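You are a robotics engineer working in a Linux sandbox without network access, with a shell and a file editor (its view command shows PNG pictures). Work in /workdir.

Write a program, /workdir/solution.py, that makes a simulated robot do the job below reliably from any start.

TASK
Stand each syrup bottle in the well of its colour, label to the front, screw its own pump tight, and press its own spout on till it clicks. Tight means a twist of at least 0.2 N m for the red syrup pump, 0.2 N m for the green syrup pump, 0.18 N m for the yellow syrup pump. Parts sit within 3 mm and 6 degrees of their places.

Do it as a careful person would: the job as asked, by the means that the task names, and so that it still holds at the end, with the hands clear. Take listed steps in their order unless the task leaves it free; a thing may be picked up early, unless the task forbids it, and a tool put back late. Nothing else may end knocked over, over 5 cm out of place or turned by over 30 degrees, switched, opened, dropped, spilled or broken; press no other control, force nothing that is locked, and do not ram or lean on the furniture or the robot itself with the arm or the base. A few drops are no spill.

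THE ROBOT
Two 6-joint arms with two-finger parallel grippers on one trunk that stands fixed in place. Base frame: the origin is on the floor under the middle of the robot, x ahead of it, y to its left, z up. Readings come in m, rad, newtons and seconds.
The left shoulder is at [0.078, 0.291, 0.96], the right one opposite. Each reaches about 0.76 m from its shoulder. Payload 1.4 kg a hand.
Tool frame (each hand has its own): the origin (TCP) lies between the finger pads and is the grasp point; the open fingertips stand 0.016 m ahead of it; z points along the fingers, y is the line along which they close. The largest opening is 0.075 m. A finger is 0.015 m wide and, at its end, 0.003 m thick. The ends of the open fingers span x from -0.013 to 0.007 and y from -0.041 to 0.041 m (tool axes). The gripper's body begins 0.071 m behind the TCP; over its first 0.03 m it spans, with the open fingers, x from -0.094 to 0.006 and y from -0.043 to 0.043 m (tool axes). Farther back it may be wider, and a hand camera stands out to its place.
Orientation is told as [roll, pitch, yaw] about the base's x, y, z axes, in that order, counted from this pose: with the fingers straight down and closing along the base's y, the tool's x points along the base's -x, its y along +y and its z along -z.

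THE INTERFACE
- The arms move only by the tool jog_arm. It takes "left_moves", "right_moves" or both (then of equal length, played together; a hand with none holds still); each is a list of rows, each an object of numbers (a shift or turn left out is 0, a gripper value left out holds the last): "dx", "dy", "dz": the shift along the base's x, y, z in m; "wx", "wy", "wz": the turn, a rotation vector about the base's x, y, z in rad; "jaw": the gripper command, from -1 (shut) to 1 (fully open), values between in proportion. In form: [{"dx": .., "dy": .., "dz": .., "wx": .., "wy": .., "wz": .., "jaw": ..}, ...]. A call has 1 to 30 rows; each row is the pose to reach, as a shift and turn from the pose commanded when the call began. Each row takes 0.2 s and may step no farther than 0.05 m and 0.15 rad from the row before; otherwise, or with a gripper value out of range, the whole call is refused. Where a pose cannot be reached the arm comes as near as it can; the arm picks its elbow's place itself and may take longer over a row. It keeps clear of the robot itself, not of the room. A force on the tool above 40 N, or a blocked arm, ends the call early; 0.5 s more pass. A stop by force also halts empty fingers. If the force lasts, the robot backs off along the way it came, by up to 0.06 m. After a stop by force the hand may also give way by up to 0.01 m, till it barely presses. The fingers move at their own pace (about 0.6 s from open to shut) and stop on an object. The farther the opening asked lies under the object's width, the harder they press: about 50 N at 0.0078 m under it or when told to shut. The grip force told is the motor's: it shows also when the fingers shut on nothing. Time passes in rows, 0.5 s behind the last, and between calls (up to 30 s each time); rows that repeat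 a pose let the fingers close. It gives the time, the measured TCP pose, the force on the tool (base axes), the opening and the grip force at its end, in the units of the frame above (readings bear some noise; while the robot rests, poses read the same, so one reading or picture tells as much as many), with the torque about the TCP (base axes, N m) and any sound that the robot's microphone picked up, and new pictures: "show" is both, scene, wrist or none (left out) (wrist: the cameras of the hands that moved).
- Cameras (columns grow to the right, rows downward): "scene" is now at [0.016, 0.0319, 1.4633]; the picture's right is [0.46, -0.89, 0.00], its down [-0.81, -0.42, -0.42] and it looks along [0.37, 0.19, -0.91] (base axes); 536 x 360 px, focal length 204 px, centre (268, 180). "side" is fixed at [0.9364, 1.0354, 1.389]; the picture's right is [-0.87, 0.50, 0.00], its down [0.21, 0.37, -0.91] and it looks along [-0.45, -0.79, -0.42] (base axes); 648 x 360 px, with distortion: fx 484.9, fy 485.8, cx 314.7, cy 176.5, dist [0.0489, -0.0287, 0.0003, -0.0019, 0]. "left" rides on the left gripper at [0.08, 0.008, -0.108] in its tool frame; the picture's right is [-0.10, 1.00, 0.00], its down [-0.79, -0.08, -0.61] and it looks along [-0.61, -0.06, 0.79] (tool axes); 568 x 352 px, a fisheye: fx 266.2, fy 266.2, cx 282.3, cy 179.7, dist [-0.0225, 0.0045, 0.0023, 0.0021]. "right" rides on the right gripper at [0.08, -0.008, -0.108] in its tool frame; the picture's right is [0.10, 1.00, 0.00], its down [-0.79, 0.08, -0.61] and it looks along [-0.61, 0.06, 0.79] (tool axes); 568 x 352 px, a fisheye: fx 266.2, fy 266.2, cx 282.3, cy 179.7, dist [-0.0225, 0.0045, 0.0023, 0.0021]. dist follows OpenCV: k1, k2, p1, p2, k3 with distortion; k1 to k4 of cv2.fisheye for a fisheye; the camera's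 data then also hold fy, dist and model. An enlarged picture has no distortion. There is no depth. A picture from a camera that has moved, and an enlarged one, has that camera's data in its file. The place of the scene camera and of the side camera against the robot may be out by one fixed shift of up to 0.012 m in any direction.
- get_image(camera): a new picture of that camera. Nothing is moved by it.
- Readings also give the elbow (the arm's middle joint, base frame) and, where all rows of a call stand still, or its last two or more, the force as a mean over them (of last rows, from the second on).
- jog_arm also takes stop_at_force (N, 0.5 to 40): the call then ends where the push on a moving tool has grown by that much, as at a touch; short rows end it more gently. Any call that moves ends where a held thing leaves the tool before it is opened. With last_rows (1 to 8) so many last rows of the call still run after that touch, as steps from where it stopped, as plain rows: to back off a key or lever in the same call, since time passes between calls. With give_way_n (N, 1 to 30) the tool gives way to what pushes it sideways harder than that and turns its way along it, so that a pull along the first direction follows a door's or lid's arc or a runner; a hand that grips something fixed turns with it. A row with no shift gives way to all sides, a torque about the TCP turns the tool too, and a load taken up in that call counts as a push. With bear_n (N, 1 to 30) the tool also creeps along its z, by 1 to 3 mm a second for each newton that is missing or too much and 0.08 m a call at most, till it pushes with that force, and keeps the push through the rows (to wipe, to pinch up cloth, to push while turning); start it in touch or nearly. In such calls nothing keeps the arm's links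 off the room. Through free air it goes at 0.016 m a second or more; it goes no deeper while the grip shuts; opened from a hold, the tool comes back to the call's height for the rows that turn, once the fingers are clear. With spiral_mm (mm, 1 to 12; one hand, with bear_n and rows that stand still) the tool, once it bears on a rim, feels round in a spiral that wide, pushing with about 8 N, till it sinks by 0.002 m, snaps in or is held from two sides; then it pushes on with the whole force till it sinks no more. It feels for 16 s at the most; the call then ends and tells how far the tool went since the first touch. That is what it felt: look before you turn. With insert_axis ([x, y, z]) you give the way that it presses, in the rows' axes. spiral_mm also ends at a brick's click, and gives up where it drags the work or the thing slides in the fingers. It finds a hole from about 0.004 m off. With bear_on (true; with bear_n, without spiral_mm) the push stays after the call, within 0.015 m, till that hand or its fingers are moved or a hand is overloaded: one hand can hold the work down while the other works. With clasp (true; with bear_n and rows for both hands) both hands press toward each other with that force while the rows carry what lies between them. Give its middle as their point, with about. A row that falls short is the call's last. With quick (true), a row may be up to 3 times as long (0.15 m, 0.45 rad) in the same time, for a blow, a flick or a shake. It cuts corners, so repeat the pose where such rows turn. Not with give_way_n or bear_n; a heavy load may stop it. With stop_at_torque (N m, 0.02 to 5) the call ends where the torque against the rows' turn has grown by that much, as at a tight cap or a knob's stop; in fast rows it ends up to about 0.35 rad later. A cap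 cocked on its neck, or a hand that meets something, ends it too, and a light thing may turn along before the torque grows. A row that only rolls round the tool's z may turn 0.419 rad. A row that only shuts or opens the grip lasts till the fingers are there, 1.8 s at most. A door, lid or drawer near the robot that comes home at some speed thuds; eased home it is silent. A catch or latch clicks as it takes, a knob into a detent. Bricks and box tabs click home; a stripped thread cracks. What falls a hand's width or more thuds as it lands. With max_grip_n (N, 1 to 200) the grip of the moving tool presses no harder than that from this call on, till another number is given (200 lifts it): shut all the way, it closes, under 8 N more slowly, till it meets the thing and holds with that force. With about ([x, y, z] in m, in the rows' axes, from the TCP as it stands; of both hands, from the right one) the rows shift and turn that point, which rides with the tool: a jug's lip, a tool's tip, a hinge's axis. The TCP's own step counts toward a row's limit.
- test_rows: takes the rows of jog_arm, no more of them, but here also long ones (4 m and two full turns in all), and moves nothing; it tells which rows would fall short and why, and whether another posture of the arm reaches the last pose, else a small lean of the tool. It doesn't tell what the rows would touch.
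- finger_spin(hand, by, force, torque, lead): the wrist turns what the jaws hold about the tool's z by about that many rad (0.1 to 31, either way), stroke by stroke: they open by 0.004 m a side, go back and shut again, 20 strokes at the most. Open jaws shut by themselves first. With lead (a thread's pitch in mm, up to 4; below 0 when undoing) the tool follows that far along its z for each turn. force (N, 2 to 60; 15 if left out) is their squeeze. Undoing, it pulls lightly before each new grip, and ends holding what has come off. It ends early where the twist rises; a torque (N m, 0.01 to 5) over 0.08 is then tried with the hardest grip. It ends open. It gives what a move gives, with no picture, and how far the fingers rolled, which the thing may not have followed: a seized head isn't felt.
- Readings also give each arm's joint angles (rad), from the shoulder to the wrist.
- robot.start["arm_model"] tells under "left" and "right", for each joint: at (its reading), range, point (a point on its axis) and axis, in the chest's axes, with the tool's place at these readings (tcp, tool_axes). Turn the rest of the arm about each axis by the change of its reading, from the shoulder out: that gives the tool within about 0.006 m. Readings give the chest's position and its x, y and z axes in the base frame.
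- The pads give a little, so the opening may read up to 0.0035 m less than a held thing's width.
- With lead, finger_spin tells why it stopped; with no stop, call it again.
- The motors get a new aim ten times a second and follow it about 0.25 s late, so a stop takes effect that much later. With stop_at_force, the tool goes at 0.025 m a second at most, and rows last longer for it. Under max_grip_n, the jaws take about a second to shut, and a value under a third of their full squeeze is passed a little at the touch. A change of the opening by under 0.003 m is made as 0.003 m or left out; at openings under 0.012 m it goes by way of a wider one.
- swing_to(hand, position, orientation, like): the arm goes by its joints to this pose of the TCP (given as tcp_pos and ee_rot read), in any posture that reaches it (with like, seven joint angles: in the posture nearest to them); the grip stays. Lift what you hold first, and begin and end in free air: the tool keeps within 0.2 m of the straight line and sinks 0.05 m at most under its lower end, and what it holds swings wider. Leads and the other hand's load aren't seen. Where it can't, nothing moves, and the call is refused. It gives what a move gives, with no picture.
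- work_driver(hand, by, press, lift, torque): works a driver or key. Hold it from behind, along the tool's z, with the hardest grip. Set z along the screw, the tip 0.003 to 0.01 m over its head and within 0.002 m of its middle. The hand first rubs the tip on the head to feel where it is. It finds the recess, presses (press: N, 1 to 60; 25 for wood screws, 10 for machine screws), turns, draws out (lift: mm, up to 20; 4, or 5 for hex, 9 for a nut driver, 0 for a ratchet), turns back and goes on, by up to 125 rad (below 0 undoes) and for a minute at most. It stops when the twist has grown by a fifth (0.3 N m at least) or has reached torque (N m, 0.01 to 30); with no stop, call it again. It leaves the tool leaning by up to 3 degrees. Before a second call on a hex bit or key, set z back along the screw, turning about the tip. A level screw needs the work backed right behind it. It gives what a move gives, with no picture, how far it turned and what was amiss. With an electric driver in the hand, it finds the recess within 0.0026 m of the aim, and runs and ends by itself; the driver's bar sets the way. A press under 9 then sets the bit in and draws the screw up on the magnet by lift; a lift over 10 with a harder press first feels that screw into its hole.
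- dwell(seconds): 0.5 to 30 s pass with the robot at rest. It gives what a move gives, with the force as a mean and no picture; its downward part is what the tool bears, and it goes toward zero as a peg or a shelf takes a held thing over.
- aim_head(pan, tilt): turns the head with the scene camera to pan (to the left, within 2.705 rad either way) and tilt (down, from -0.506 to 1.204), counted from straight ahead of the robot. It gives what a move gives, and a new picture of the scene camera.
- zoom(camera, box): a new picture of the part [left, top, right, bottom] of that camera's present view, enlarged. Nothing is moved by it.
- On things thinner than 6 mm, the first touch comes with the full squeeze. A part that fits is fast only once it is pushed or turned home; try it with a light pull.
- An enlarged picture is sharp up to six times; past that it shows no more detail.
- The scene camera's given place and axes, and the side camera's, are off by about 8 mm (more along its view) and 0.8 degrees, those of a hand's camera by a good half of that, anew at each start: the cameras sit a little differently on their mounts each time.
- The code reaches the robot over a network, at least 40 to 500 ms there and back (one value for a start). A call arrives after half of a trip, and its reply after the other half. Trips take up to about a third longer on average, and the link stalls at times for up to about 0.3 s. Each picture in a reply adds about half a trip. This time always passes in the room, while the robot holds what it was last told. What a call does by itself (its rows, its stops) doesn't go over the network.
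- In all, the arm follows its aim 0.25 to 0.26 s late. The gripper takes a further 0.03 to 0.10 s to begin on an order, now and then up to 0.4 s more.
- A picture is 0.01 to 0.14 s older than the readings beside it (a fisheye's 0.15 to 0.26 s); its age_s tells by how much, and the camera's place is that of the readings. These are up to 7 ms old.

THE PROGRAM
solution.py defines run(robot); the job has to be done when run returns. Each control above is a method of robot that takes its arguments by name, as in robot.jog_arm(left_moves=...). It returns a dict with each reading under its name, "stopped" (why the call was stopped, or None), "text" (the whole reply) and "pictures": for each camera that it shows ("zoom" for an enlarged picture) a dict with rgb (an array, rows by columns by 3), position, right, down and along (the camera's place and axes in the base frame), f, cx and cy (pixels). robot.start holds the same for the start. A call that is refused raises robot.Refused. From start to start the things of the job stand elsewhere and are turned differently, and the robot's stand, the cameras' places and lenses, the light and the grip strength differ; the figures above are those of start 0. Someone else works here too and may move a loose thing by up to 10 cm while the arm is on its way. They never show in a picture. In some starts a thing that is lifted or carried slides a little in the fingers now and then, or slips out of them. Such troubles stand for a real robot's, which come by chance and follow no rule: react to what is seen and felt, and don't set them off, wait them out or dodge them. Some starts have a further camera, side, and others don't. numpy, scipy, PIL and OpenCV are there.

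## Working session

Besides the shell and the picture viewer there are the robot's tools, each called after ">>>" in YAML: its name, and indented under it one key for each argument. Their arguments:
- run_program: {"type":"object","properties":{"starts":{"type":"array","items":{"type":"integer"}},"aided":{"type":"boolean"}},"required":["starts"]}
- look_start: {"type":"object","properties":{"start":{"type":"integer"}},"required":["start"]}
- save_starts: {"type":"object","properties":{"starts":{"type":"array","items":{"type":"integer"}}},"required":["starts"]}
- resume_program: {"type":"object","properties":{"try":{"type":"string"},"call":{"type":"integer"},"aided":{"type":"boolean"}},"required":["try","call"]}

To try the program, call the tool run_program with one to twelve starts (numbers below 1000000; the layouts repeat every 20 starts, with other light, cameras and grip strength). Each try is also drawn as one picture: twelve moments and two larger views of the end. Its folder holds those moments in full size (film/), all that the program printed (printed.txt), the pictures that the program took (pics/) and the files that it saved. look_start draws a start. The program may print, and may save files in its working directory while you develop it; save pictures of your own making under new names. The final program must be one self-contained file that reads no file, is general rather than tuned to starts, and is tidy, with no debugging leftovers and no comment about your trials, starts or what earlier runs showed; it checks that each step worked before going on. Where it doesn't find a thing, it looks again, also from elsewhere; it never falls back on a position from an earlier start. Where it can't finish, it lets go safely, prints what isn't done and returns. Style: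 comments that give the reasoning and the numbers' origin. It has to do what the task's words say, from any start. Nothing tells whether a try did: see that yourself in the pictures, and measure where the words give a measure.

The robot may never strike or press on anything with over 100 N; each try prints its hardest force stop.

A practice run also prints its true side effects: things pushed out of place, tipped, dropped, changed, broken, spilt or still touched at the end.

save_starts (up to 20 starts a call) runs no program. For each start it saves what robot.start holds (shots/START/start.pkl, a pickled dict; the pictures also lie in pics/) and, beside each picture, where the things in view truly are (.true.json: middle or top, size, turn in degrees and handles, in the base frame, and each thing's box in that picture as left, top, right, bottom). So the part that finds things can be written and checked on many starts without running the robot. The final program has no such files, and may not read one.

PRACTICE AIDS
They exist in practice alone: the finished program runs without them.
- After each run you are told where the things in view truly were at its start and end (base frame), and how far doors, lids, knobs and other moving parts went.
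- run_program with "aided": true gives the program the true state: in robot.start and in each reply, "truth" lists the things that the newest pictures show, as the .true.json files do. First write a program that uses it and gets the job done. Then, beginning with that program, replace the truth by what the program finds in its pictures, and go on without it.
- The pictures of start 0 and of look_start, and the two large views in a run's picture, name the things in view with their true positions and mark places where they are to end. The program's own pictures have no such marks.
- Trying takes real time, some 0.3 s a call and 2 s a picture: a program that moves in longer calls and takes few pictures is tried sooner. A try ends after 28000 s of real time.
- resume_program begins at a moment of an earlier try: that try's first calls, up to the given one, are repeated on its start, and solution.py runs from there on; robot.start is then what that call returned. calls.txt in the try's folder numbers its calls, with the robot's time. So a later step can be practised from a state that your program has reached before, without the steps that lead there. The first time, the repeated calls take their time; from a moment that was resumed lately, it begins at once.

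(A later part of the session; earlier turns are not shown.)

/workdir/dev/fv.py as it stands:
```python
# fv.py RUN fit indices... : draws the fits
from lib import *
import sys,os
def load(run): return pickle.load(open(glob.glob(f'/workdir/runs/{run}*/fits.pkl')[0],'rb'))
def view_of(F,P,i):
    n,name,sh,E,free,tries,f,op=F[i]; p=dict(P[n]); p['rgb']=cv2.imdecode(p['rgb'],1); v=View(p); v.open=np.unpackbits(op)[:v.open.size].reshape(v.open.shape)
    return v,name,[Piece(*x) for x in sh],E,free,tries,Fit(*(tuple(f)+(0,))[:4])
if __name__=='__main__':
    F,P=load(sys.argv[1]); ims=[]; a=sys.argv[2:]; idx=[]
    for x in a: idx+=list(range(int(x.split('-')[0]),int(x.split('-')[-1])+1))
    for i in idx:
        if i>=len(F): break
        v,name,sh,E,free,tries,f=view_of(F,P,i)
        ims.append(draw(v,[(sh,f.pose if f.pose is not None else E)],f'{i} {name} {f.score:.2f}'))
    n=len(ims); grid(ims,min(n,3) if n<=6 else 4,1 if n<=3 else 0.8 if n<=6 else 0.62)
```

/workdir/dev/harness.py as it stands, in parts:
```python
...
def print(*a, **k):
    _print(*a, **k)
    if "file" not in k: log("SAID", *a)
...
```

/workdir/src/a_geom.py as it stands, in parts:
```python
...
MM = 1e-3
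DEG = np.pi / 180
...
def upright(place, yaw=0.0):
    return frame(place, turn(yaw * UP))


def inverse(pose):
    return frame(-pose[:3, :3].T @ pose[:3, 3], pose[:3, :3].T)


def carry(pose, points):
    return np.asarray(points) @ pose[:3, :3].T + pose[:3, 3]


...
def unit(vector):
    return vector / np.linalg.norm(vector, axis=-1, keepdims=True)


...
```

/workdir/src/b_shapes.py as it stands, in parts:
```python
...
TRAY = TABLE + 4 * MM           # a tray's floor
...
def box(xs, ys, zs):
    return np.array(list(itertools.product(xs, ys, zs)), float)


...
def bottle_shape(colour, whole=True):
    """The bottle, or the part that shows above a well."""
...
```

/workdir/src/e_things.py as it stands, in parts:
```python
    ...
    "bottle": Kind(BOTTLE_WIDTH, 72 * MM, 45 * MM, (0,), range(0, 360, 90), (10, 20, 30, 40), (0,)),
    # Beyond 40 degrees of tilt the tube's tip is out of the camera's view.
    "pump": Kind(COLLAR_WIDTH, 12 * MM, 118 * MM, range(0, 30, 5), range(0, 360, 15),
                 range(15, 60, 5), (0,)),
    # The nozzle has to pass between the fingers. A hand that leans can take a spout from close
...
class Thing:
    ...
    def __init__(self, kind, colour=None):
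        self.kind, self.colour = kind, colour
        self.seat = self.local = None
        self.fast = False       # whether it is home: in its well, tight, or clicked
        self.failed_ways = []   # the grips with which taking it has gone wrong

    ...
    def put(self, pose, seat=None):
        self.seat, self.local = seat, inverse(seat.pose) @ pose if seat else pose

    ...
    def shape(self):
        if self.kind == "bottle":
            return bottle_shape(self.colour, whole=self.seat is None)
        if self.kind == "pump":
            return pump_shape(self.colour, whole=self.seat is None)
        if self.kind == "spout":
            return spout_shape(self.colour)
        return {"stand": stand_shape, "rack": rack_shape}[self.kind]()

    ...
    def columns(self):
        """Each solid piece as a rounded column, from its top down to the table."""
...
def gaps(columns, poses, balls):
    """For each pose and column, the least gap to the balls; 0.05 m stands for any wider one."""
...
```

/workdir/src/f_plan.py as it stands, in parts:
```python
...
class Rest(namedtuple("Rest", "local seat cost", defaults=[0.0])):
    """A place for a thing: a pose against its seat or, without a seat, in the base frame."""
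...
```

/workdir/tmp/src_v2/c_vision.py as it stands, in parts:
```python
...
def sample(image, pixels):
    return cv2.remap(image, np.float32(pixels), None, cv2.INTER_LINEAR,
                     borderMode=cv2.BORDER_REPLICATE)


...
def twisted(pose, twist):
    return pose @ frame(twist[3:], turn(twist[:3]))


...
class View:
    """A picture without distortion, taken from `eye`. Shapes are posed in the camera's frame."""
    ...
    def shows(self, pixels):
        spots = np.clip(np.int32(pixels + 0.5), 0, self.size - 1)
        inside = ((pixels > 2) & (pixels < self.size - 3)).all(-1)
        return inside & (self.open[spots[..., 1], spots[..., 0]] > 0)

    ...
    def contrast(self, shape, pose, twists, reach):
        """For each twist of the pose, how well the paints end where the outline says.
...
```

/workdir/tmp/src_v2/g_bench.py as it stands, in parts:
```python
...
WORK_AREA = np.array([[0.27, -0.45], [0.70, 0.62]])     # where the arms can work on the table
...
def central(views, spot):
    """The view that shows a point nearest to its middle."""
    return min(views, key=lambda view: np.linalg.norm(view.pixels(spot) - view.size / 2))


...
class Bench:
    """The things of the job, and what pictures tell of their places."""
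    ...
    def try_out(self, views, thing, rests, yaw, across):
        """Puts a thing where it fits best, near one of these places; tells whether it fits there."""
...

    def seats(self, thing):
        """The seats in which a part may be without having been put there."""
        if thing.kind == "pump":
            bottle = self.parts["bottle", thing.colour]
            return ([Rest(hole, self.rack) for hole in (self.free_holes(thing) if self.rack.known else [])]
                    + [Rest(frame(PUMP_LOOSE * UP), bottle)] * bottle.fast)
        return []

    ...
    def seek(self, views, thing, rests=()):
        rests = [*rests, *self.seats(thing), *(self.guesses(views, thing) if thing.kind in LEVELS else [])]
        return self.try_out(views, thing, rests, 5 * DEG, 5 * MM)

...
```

View /workdir/tmp/a.png

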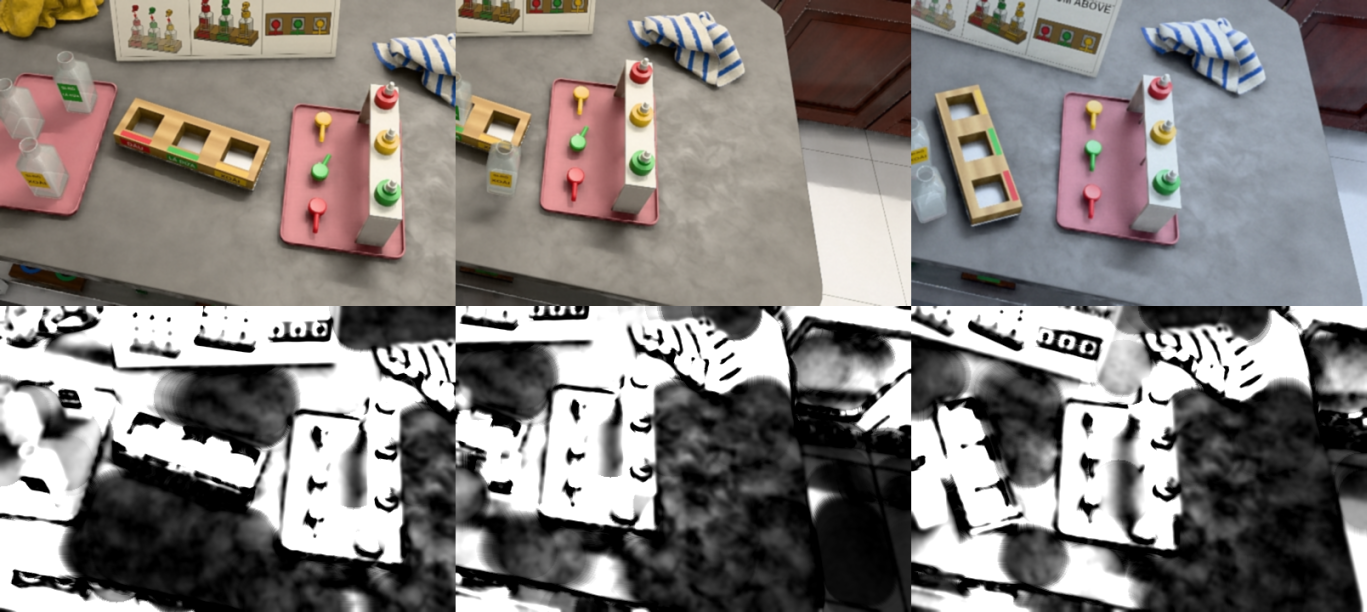

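```bash
cd /workdir; cat > dev/ed.py <<'E'
def sub(f,a,b,n=1):
    f='/workdir/'+f; s=open(f).read(); assert s.count(a)>=1,(f,a); assert n==0 or s.count(a)==n,(f,a,s.count(a)); open(f,'w').write(s.replace(a,b))
def cut(f,a,b,new):
    f='/workdir/'+f; s=open(f).read(); i=s.index(a); j=s.index(b,i) if b else len(s); open(f,'w').write(s[:i]+new+s[j:])
E
cd dev; python3 - <<'E'
from ed import *
T='src/e_things.py'
sub(T,'''    # Beyond 40 degrees of tilt the tube's tip is out of the camera's view.
''','')
sub(T,'range(15, 60, 5)','range(15, 55, 5)')
sub(T,'''        self.failed_ways = []''','''        self.plain = False      # whether it is a bottle whose label has yet to be found
        self.failed_ways = []''')
sub(T,'''            return bottle_shape(self.colour, whole=self.seat is None)
''','''            return [p for p in bottle_shape(self.colour, whole=self.seat is None)
                    if not (self.plain and p.paint == self.colour)]
''')
G='src/g_bench.py'
sub(G,'''    def seats(self, thing):''','''    def glass_guesses(self, views, bottle):
        """The few free places where edges look most like a bottle that shows no label."""
        cell, scored = 80 * MM, []
        steps = np.arange(-cell / 2, cell / 2, 4 * MM)
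        shifts = box(steps, steps, (0,))
        for spot in box(*(np.arange(low + cell / 2, high, cell) for low, high in WORK_AREA.T), (TRAY,)):
            view = central(views, spot)
            for pose in (upright(spot, yaw * DEG) for yaw in range(0, 90, 15)):
                twists = np.c_[0 * shifts, shifts @ pose[:3, :3]]
                scores = view.contrast(bottle.shape, inverse(view.eye) @ pose, twists, 3 * MM)
                scored.append((scores.max(), twisted(pose, twists[scores.argmax()])))
        poses = np.array([pose for _, pose in sorted(scored, key=lambda item: -item[0])])
        free = gaps(self.columns(), poses, np.array([[0, 0, 24, 15]]) * MM).min(1, initial=1) > 0
        return [Rest(pose, None) for pose in poses[free][:9]]

    def find_label(self, views, bottle):
        """Takes the label to be on the side that shows its colour, or else on the one least seen."""
        def evidence(pose, view):
            spots = carry(pose, box((-24,), (-12, 0, 12), (42, 50, 70, 78)) * MM)
            pixels = view.pixels(spots)[None]
            facing = max(unit(spots.mean(0) - view.eye[:3, 3]) @ pose[:3, 0], 0)
            return facing * np.mean(view.shows(pixels) * (sample(view.maps[bottle.colour], pixels) - 0.2))

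        sides = [bottle.pose @ upright((0, 0, 0), yaw * DEG) for yaw in range(0, 360, 90)]
        bottle.put(max(sides, key=lambda pose: sum(evidence(pose, view) for view in views)))

    def seats(self, thing):''')
E
cat > t24.py <<'E'
from fv import *
import sys
def head_views(run,lo):
    F,P=load(run); n=[k for k in sorted(P) if k>=lo and abs(P[k]['position'][2]-1.46)<0.1]
    vs=[]
    for k in [k for k in n if k<=n[0]+2]:
        p=dict(P[k]); p['rgb']=cv2.imdecode(p['rgb'],1); vs.append(View(p))
    return vs
if __name__=='__main__':
  _fit=Bench.fit; L=[]
  def fit(s,*a,**k):
    f=_fit(s,*a,**k); L.append(f.merit); return f
  Bench.fit=fit
  for run,lo,hide in (('034_start54',14,'red'),('034_start54',14,'green'),('034_start54',196,'yellow'),('034_start48',14,'red'),('034_start48',170,'green'),('034_start59',14,'yellow'),('034_start40',14,'red')):
    vs=head_views(run,lo); b=Bench()
    for t in b.things:
        if t.colour!=hide or t.kind!='bottle': b.seek(vs,t)
    t=b.parts['bottle',hide]; t.plain=True; t0=time.time(); g=b.glass_guesses(vs,t); L.clear()
    ok=b.try_out(vs,t,g,5*DEG,5*MM)
    print(run,hide,len(vs),ok,'%.1fs'%(time.time()-t0),' '.join('(%.0f,%.0f)%.2f'%(*r.pose[:2,3]*1e3,m) for r,m in zip(g,L)))
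E
python3 t24.py
```

```text
034_start54 red 1 True 4.1s (482,474)0.58 (478,470)0.69 (478,470)0.48 (478,470)0.49 (438,42)0.27 (374,42)0.21 (482,474)0.41 (662,-98)0.13 (622,-182)0.24
034_start54 green 1 True 4.3s (554,398)0.56 (554,398)0.53 (554,398)0.47 (554,398)0.42 (482,474)0.58 (478,470)0.69 (554,398)0.40 (554,398)0.38 (478,470)0.48
034_start54 yellow 1 True 3.7s (422,82)0.21 (390,74)0.56 (434,42)0.23 (430,82)0.19 (494,142)0.18 (510,46)0.23 (514,-14)0.15 (434,-18)0.18 (418,82)0.17
034_start48 red 1 False 3.5s (634,-254)0.28 (278,82)0.17 (398,-46)0.26 (342,-50)0.17 (274,82)0.17 (634,-254)0.28 (346,-50)0.18 (350,-50)0.15 (634,-102)0.27
034_start48 green 1 True 2.7s (334,114)0.57 (346,106)0.42 (310,94)0.15 (334,98)0.23 (310,94)0.16 (354,110)0.23 (350,106)0.25 (306,90)0.20 (346,106)0.23
034_start59 yellow 1 False 3.3s (374,-54)0.19 (374,-54)0.21 (374,-50)0.17 (366,-50)0.20 (482,-54)0.33 (566,-286)0.15 (354,-50)0.19 (486,-50)0.35 (378,-54)0.17
034_start40 red 1 False 3.7s (330,-14)0.14 (330,-10)0.12 (326,-14)0.17 (330,-14)0.13 (354,-14)0.13 (554,-250)0.19 (554,-250)0.23 (350,-14)0.16 (350,-14)0.14
```

```bash
cd /workdir; ls; wc -l src/*; ls dev; cat dev/build.sh; cat dev/ed.py
```

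```text
dev
pics
runs
shots
solution.py
src
start0
tmp
  114 src/a_geom.py
  173 src/b_shapes.py
  258 src/c_vision.py
  219 src/d_arm.py
  117 src/e_things.py
  195 src/f_plan.py
  159 src/g_bench.py
  196 src/h_hands.py
  194 src/i_skills.py
  189 src/j_job.py
 1814 total
ba.py
base.py
build.sh
d1.py
d2.py
d3.py
d4.py
d5.py
d6.py
dims.py
e1.py
e2.py
e3.py
e4.py
e5.py
ed.py
fd.py
fv.py
gb1.py
gb2.py
gb3.py
gba.py
harness.py
kin.py
lib.py
look.py
mont.py
rb.py
reach.py
rect.py
seg.sh
slides.py
summ.py
summ2.py
t1.py
t10.py
t11.py
t12.py
t13.py
t14.py
t15.py
t16.py
t2.py
t20.py
t21.py
t22.py
t23.py
t24.py
t3.py
t4.py
t5.py
t6.py
t7.py
t8.py
t9.py
v0.py
wl.py
x1.py
x10.py
x11.py
x12.py
x13.py
x2.py
x20.py
x3.py
x4.py
x5.py
x6.py
x7.py
x8.py
x9.py
#!/bin/bash
# build.sh [experiment file] : solution.py with the harness
cd /workdir
python3 - "$@" <<'P'
import glob,sys
s="\n\n".join(open(f).read() for f in sorted(glob.glob('src/[a-y]_*.py')))
for a in sys.argv[1:]:
    if a!='final': s+="\n\n"+open('dev/'+a).read()
if 'final' not in sys.argv: s+=open('dev/harness.py').read()
open('solution.py','w').write(s); compile(s,'solution.py','exec')
P
def sub(f,a,b,n=1):
    f='/workdir/'+f; s=open(f).read(); assert s.count(a)>=1,(f,a); assert n==0 or s.count(a)==n,(f,a,s.count(a)); open(f,'w').write(s.replace(a,b))
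def cut(f,a,b,new):
    f='/workdir/'+f; s=open(f).read(); i=s.index(a); j=s.index(b,i) if b else len(s); open(f,'w').write(s[:i]+new+s[j:])
```

```bash
cd /workdir; cat src/a_geom.py src/b_shapes.py
```

```text
import contextlib
import itertools
from collections import namedtuple

import cv2
import numpy as np
from scipy.spatial.transform import Rotation

MM = 1e-3
DEG = np.pi / 180
COLOURS = ("red", "green", "yellow")
UP = np.array([0.0, 0.0, 1.0])


class Setback(Exception):
    """A step has not worked."""


# ---------------------------------------------------------------- poses (4 x 4 matrices)

def turn(vector):
    return Rotation.from_rotvec(vector).as_matrix()


def turn_vector(matrix):
    return Rotation.from_matrix(matrix[:3, :3]).as_rotvec()


def squared(axes):
    """The rotation that is nearest to these rounded axes."""
    left, _, right = np.linalg.svd(axes)
    return left @ right


def frame(place=(0, 0, 0), axes=np.eye(3)):
    pose = np.eye(4)
    pose[:3, :3], pose[:3, 3] = axes, place
    return pose


def upright(place, yaw=0.0):
    return frame(place, turn(yaw * UP))


def inverse(pose):
    return frame(-pose[:3, :3].T @ pose[:3, 3], pose[:3, :3].T)


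def carry(pose, points):
    return np.asarray(points) @ pose[:3, :3].T + pose[:3, 3]


def each(matrices, vectors):
    return (matrices @ vectors[..., None])[..., 0]


def raised(pose, height):
    return frame(height * UP) @ pose


def offset(start, end):
    """The shift and the turn (about the pose's own origin, in base axes) between two poses."""
    return np.r_[end[:3, 3] - start[:3, 3], turn_vector(end[:3, :3] @ start[:3, :3].T)]


def nudged(poses, by):
    poses = poses.copy()
    poses[..., :3, 3] += by[:3]
    poses[..., :3, :3] = turn(by[3:]) @ poses[..., :3, :3]
    return poses


def between(path, shift, angle):
    """Poses along a path, without its first, no farther apart than this shift and angle."""
    poses = []
    for start, end in zip(path, path[1:]):
        steps = max(1, int(np.ceil(max(np.divide(apart(start, end), (shift, angle))))))
        poses += [nudged(start, offset(start, end) * (k + 1) / steps) for k in range(steps)]
    return poses


def unit(vector):
    return vector / np.linalg.norm(vector, axis=-1, keepdims=True)


def wrap(angle):
    return (angle + np.pi) % (2 * np.pi) - np.pi


def heading(angle):
    return np.array([np.cos(angle), np.sin(angle), 0.0])


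def yaw_of(pose):
    """The turn about the vertical of a pose that is nearly upright."""
    return np.arctan2(pose[1, 0] - pose[0, 1], pose[0, 0] + pose[1, 1])


def level(pose):
    return upright(pose[:3, 3], yaw_of(pose))


def swing(start, end):
    """The smallest rotation that takes one direction to another."""
    axis = np.cross(unit(start), unit(end))
    size = np.linalg.norm(axis)
    return turn(axis * np.arctan2(size, unit(start) @ unit(end)) / max(size, 1e-12))


def apart(a, b):
    """The distance and the angle between two poses."""
    return np.linalg.norm(a[:3, 3] - b[:3, 3]), np.linalg.norm(turn_vector(inverse(a) @ b))


# ---------------------------------------------------------------- the things' shapes
#
# A shape is a list of convex pieces, each a cloud of points with a paint. All sizes are in mm,
# measured in enlarged pictures. A thing's z is up and its x points from its front to its back.
# A piece hides the outline of the pieces of its own and of lower layers. One with a `facing`
# is flat and shows from that side only. A "cover" only hides. Two paints are mere lines, which
# hide nothing: "edge" stands for any contrast at all, and "rim" for a thin bright line.

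Piece = namedtuple("Piece", "points paint layer facing")
LINES = ("edge", "rim")

TABLE = 0.730
TRAY = TABLE + 4 * MM           # a tray's floor
STAND_TOP = TABLE + 37 * MM
RACK_TOP = TABLE + 103 * MM
PITCH = 85 * MM                 # of the wells, and of the rack's holes
WELL_DEPTH = 28 * MM
BOTTLE_WIDTH = 48 * MM
BOTTLE_HEIGHT = 120 * MM
COLLAR_WIDTH = 33 * MM
TUBE_LENGTH = 95 * MM           # below the collar's lower edge, the pump's origin
PUMP_LOOSE = 114 * MM           # the pump's origin over the bottle's foot, on the thread's start
PUMP_TIGHT = 105 * MM           # and three turns later
STEM_TIP = 43.7 * MM            # over the pump's origin
SPOUT_HOME = 34 * MM
HEAD_WIDTH = 28 * MM


def piece(points, paint, layer=0, facing=None):
    return Piece(np.array(points, float) * MM, paint, layer, facing)


def ring(radius, z, square=0.0):
    """A circle, or with `square` a square of that half-width whose corners have that radius."""
    angles = (np.arange(48) + 0.5) * np.pi / 24
    around = np.c_[np.cos(angles), np.sin(angles)]
    return np.c_[around * radius + np.sign(around) * max(square - radius, 0), np.full(48, z)]


def drum(radius, low, high):
    return np.vstack([ring(radius, low), ring(radius, high)])


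def rod(start, end, radius):
    circle = ring(radius, 0) @ swing(UP, np.subtract(end, start)).T
    return np.vstack([circle + start, circle + end])


def box(xs, ys, zs):
    return np.array(list(itertools.product(xs, ys, zs)), float)


def placed(shape, pose, paint=None, rise=0):
    """A shape as a part of a larger one."""
    return [Piece(carry(pose, p.points), paint or p.paint, p.layer + rise,
                  None if p.facing is None else pose[:3, :3] @ p.facing) for p in shape]


def well(colour):
    """Where a bottle's foot belongs, seen from the middle of the stand's top."""
    return frame([0, (1 - COLOURS.index(colour)) * PITCH, -WELL_DEPTH])


def holes():
    """Where pumps hang, seen from the middle of the rack's top."""
    return [frame([k * PITCH, 0, 0]) for k in (-1, 0, 1)]


def stand_shape():
    shape = [piece(box((-40.9, 40.9), (-123.9, 123.9), (-27.5, 0)), "wood"),
             piece(box((-40.9, 40.9), (-123.9, 123.9), (0,)), "edge", 1)]
    for colour in COLOURS:
        y = well(colour)[1, 3] / MM
        shape += [piece(box((-24.85, 24.85), (y - 24.85, y + 24.85), (0,)), "edge", 2),
                  piece(box((-39, -29), (y - 27, y + 27), (0.4,)), colour, 2),
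                  piece(box((-41.4,), (y - 26.8, y + 26.8), (-22.6, -5)), colour, 2, (-1, 0, 0))]
    return shape


def bottle_shape(colour, whole=True):
    """The bottle, or the part that shows above a well."""
    low = 1 if whole else WELL_DEPTH / MM
    shape = [piece(np.vstack([ring(7.3, low, 24.05), ring(7.3, 88, 24.05), ring(13, 103)]), "glass"),
             piece(drum(13, 103, 120), "glass"),
             piece(ring(12, 120), "rim", 1),
             piece(box((-24.2,), (-16.9, 16.9), (38.3, 81.8)), colour, 2, (-1, 0, 0))]
    if whole:
        shape.append(piece(ring(7.3, -0.3, 22.8), "rim", 1))
    return shape


def pump_shape(colour, whole=True):
    """The pump, or the part that shows above the rack or a bottle."""
    shape = [piece(drum(16.6, 0, 18.05), colour, 1),
             piece(drum(9.1, 18, 24.05), colour, 1),
             piece(ring(16.6, 18.05), "edge", 2),
             piece(drum(6.5, 24, 34.05), "white", 2),
             piece(np.vstack([drum(4, 34, 42), ring(2.8, 43.7)]), "white", 2)]
    if whole:
        shape += [piece(drum(3, -95, -24), "white"),
                  piece(np.vstack([drum(7, -17, 0), ring(3, -24)]), "cover")]
    return shape


def spout_shape(colour):
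    return [piece(drum(7.9, 0, 10.8), colour),
            piece(np.vstack([drum(13.95, 10.8, 19.9), ring(12, 21.9)]), colour),
            piece(ring(12, 21.9), "edge", 1),
            piece(rod((-12, 0, 15.95), (-35.3, 0, 15.2), 3.8), colour),
            piece(rod((-35.3, 0, 15.5), (-40.1, 0, 8.9), 3.7), colour)]


def rack_shape():
    shape = [piece(box((-118, 118), (-22, 22), (-6.3, 0)), "white", 1),
             piece(box((-118, 118), (-22, 22), (0,)), "edge", 2)]
    shape += [piece(carry(hole, ring(8.5, 0) * MM) / MM, "edge", 2) for hole in holes()]
    return shape + [piece(box((118 * end, 112 * end), (-22, 22), (-99, -6.3)), "white")
                    for end in (-1, 1)]


def finger_shape(opening):
    """Both fingers in the tool's frame: the thin end, and the wedge behind it."""
    shape = []
    for side in (-1, 1):
        def cut(z, back, inner, outer):
            return box((back, 5), side * (opening / MM / 2 + np.array([inner, outer])), (z,))
        knee = cut(-11, -31, 1, 7.7)
        shape += [piece(np.vstack([cut(16, -6, 0.1, 2.8), cut(2, -18.5, 0.1, 4), knee]), "black"),
                  piece(np.vstack([knee, cut(-50, -63, 2.9, 23.8)]), "black")]
    return shape


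def outline(shape, eye, step):
    """Points on the shape's edges as they show from `eye`, about `step` apart.

    Gives the points, their tangents and their paints. A convex piece's edge is the hull of its
    picture; that is taken through a lens aimed at the shape, so that no point lies behind it.
    """
    lens = swing(UP, unit(np.vstack([p.points for p in shape if p.paint != "cover"]) - eye).mean(0))

    def flat(points):
        rays = (points - eye) @ lens
        return rays[:, :2] / np.maximum(rays[:, 2:], 1e-3)

    loops = []
    for p in shape:
        ahead = (unit(p.points - eye) @ lens[:, 2]).min() > 0.05
        if ahead and (p.facing is None or unit(eye - p.points.mean(0)) @ p.facing > 0.15):
            hull = cv2.convexHull(np.float32(flat(p.points) * 1e3), returnPoints=False)[:, 0]
            loop = p.points[np.r_[hull, hull[0]]]
            corners = flat(loop)
            outward = unit(np.diff(corners, axis=0) @ [[0, -1], [1, 0]] + 1e-12)
            loops.append((p, loop, outward, (outward * corners[1:]).sum(1)))
    points, tangents, paints = [np.zeros((0, 3))], [np.zeros((0, 3))], []
    for p, loop, _, _ in loops:
        if p.paint == "cover":
            continue
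        run = np.r_[0, np.cumsum(np.linalg.norm(np.diff(loop, axis=0), axis=1))]
        stops = np.arange(step / 2, run[-1], step)
        side = np.searchsorted(run, stops) - 1
        along = unit(loop[side + 1] - loop[side])
        spots = loop[side] + along * (stops - run[side])[:, None]
        seen = np.ones(len(spots), bool)
        margin = 0.5 * MM / np.linalg.norm(spots.mean(0) - eye)
        for other, _, outward, reach in loops:
            if other is not p and other.layer >= p.layer and other.paint not in LINES:
                seen &= (flat(spots) @ outward.T - reach).max(1) > margin
        points.append(spots[seen])
        tangents.append(along[seen])
        paints += [p.paint] * seen.sum()
    return np.vstack(points), np.vstack(tangents), np.array(paints)
```

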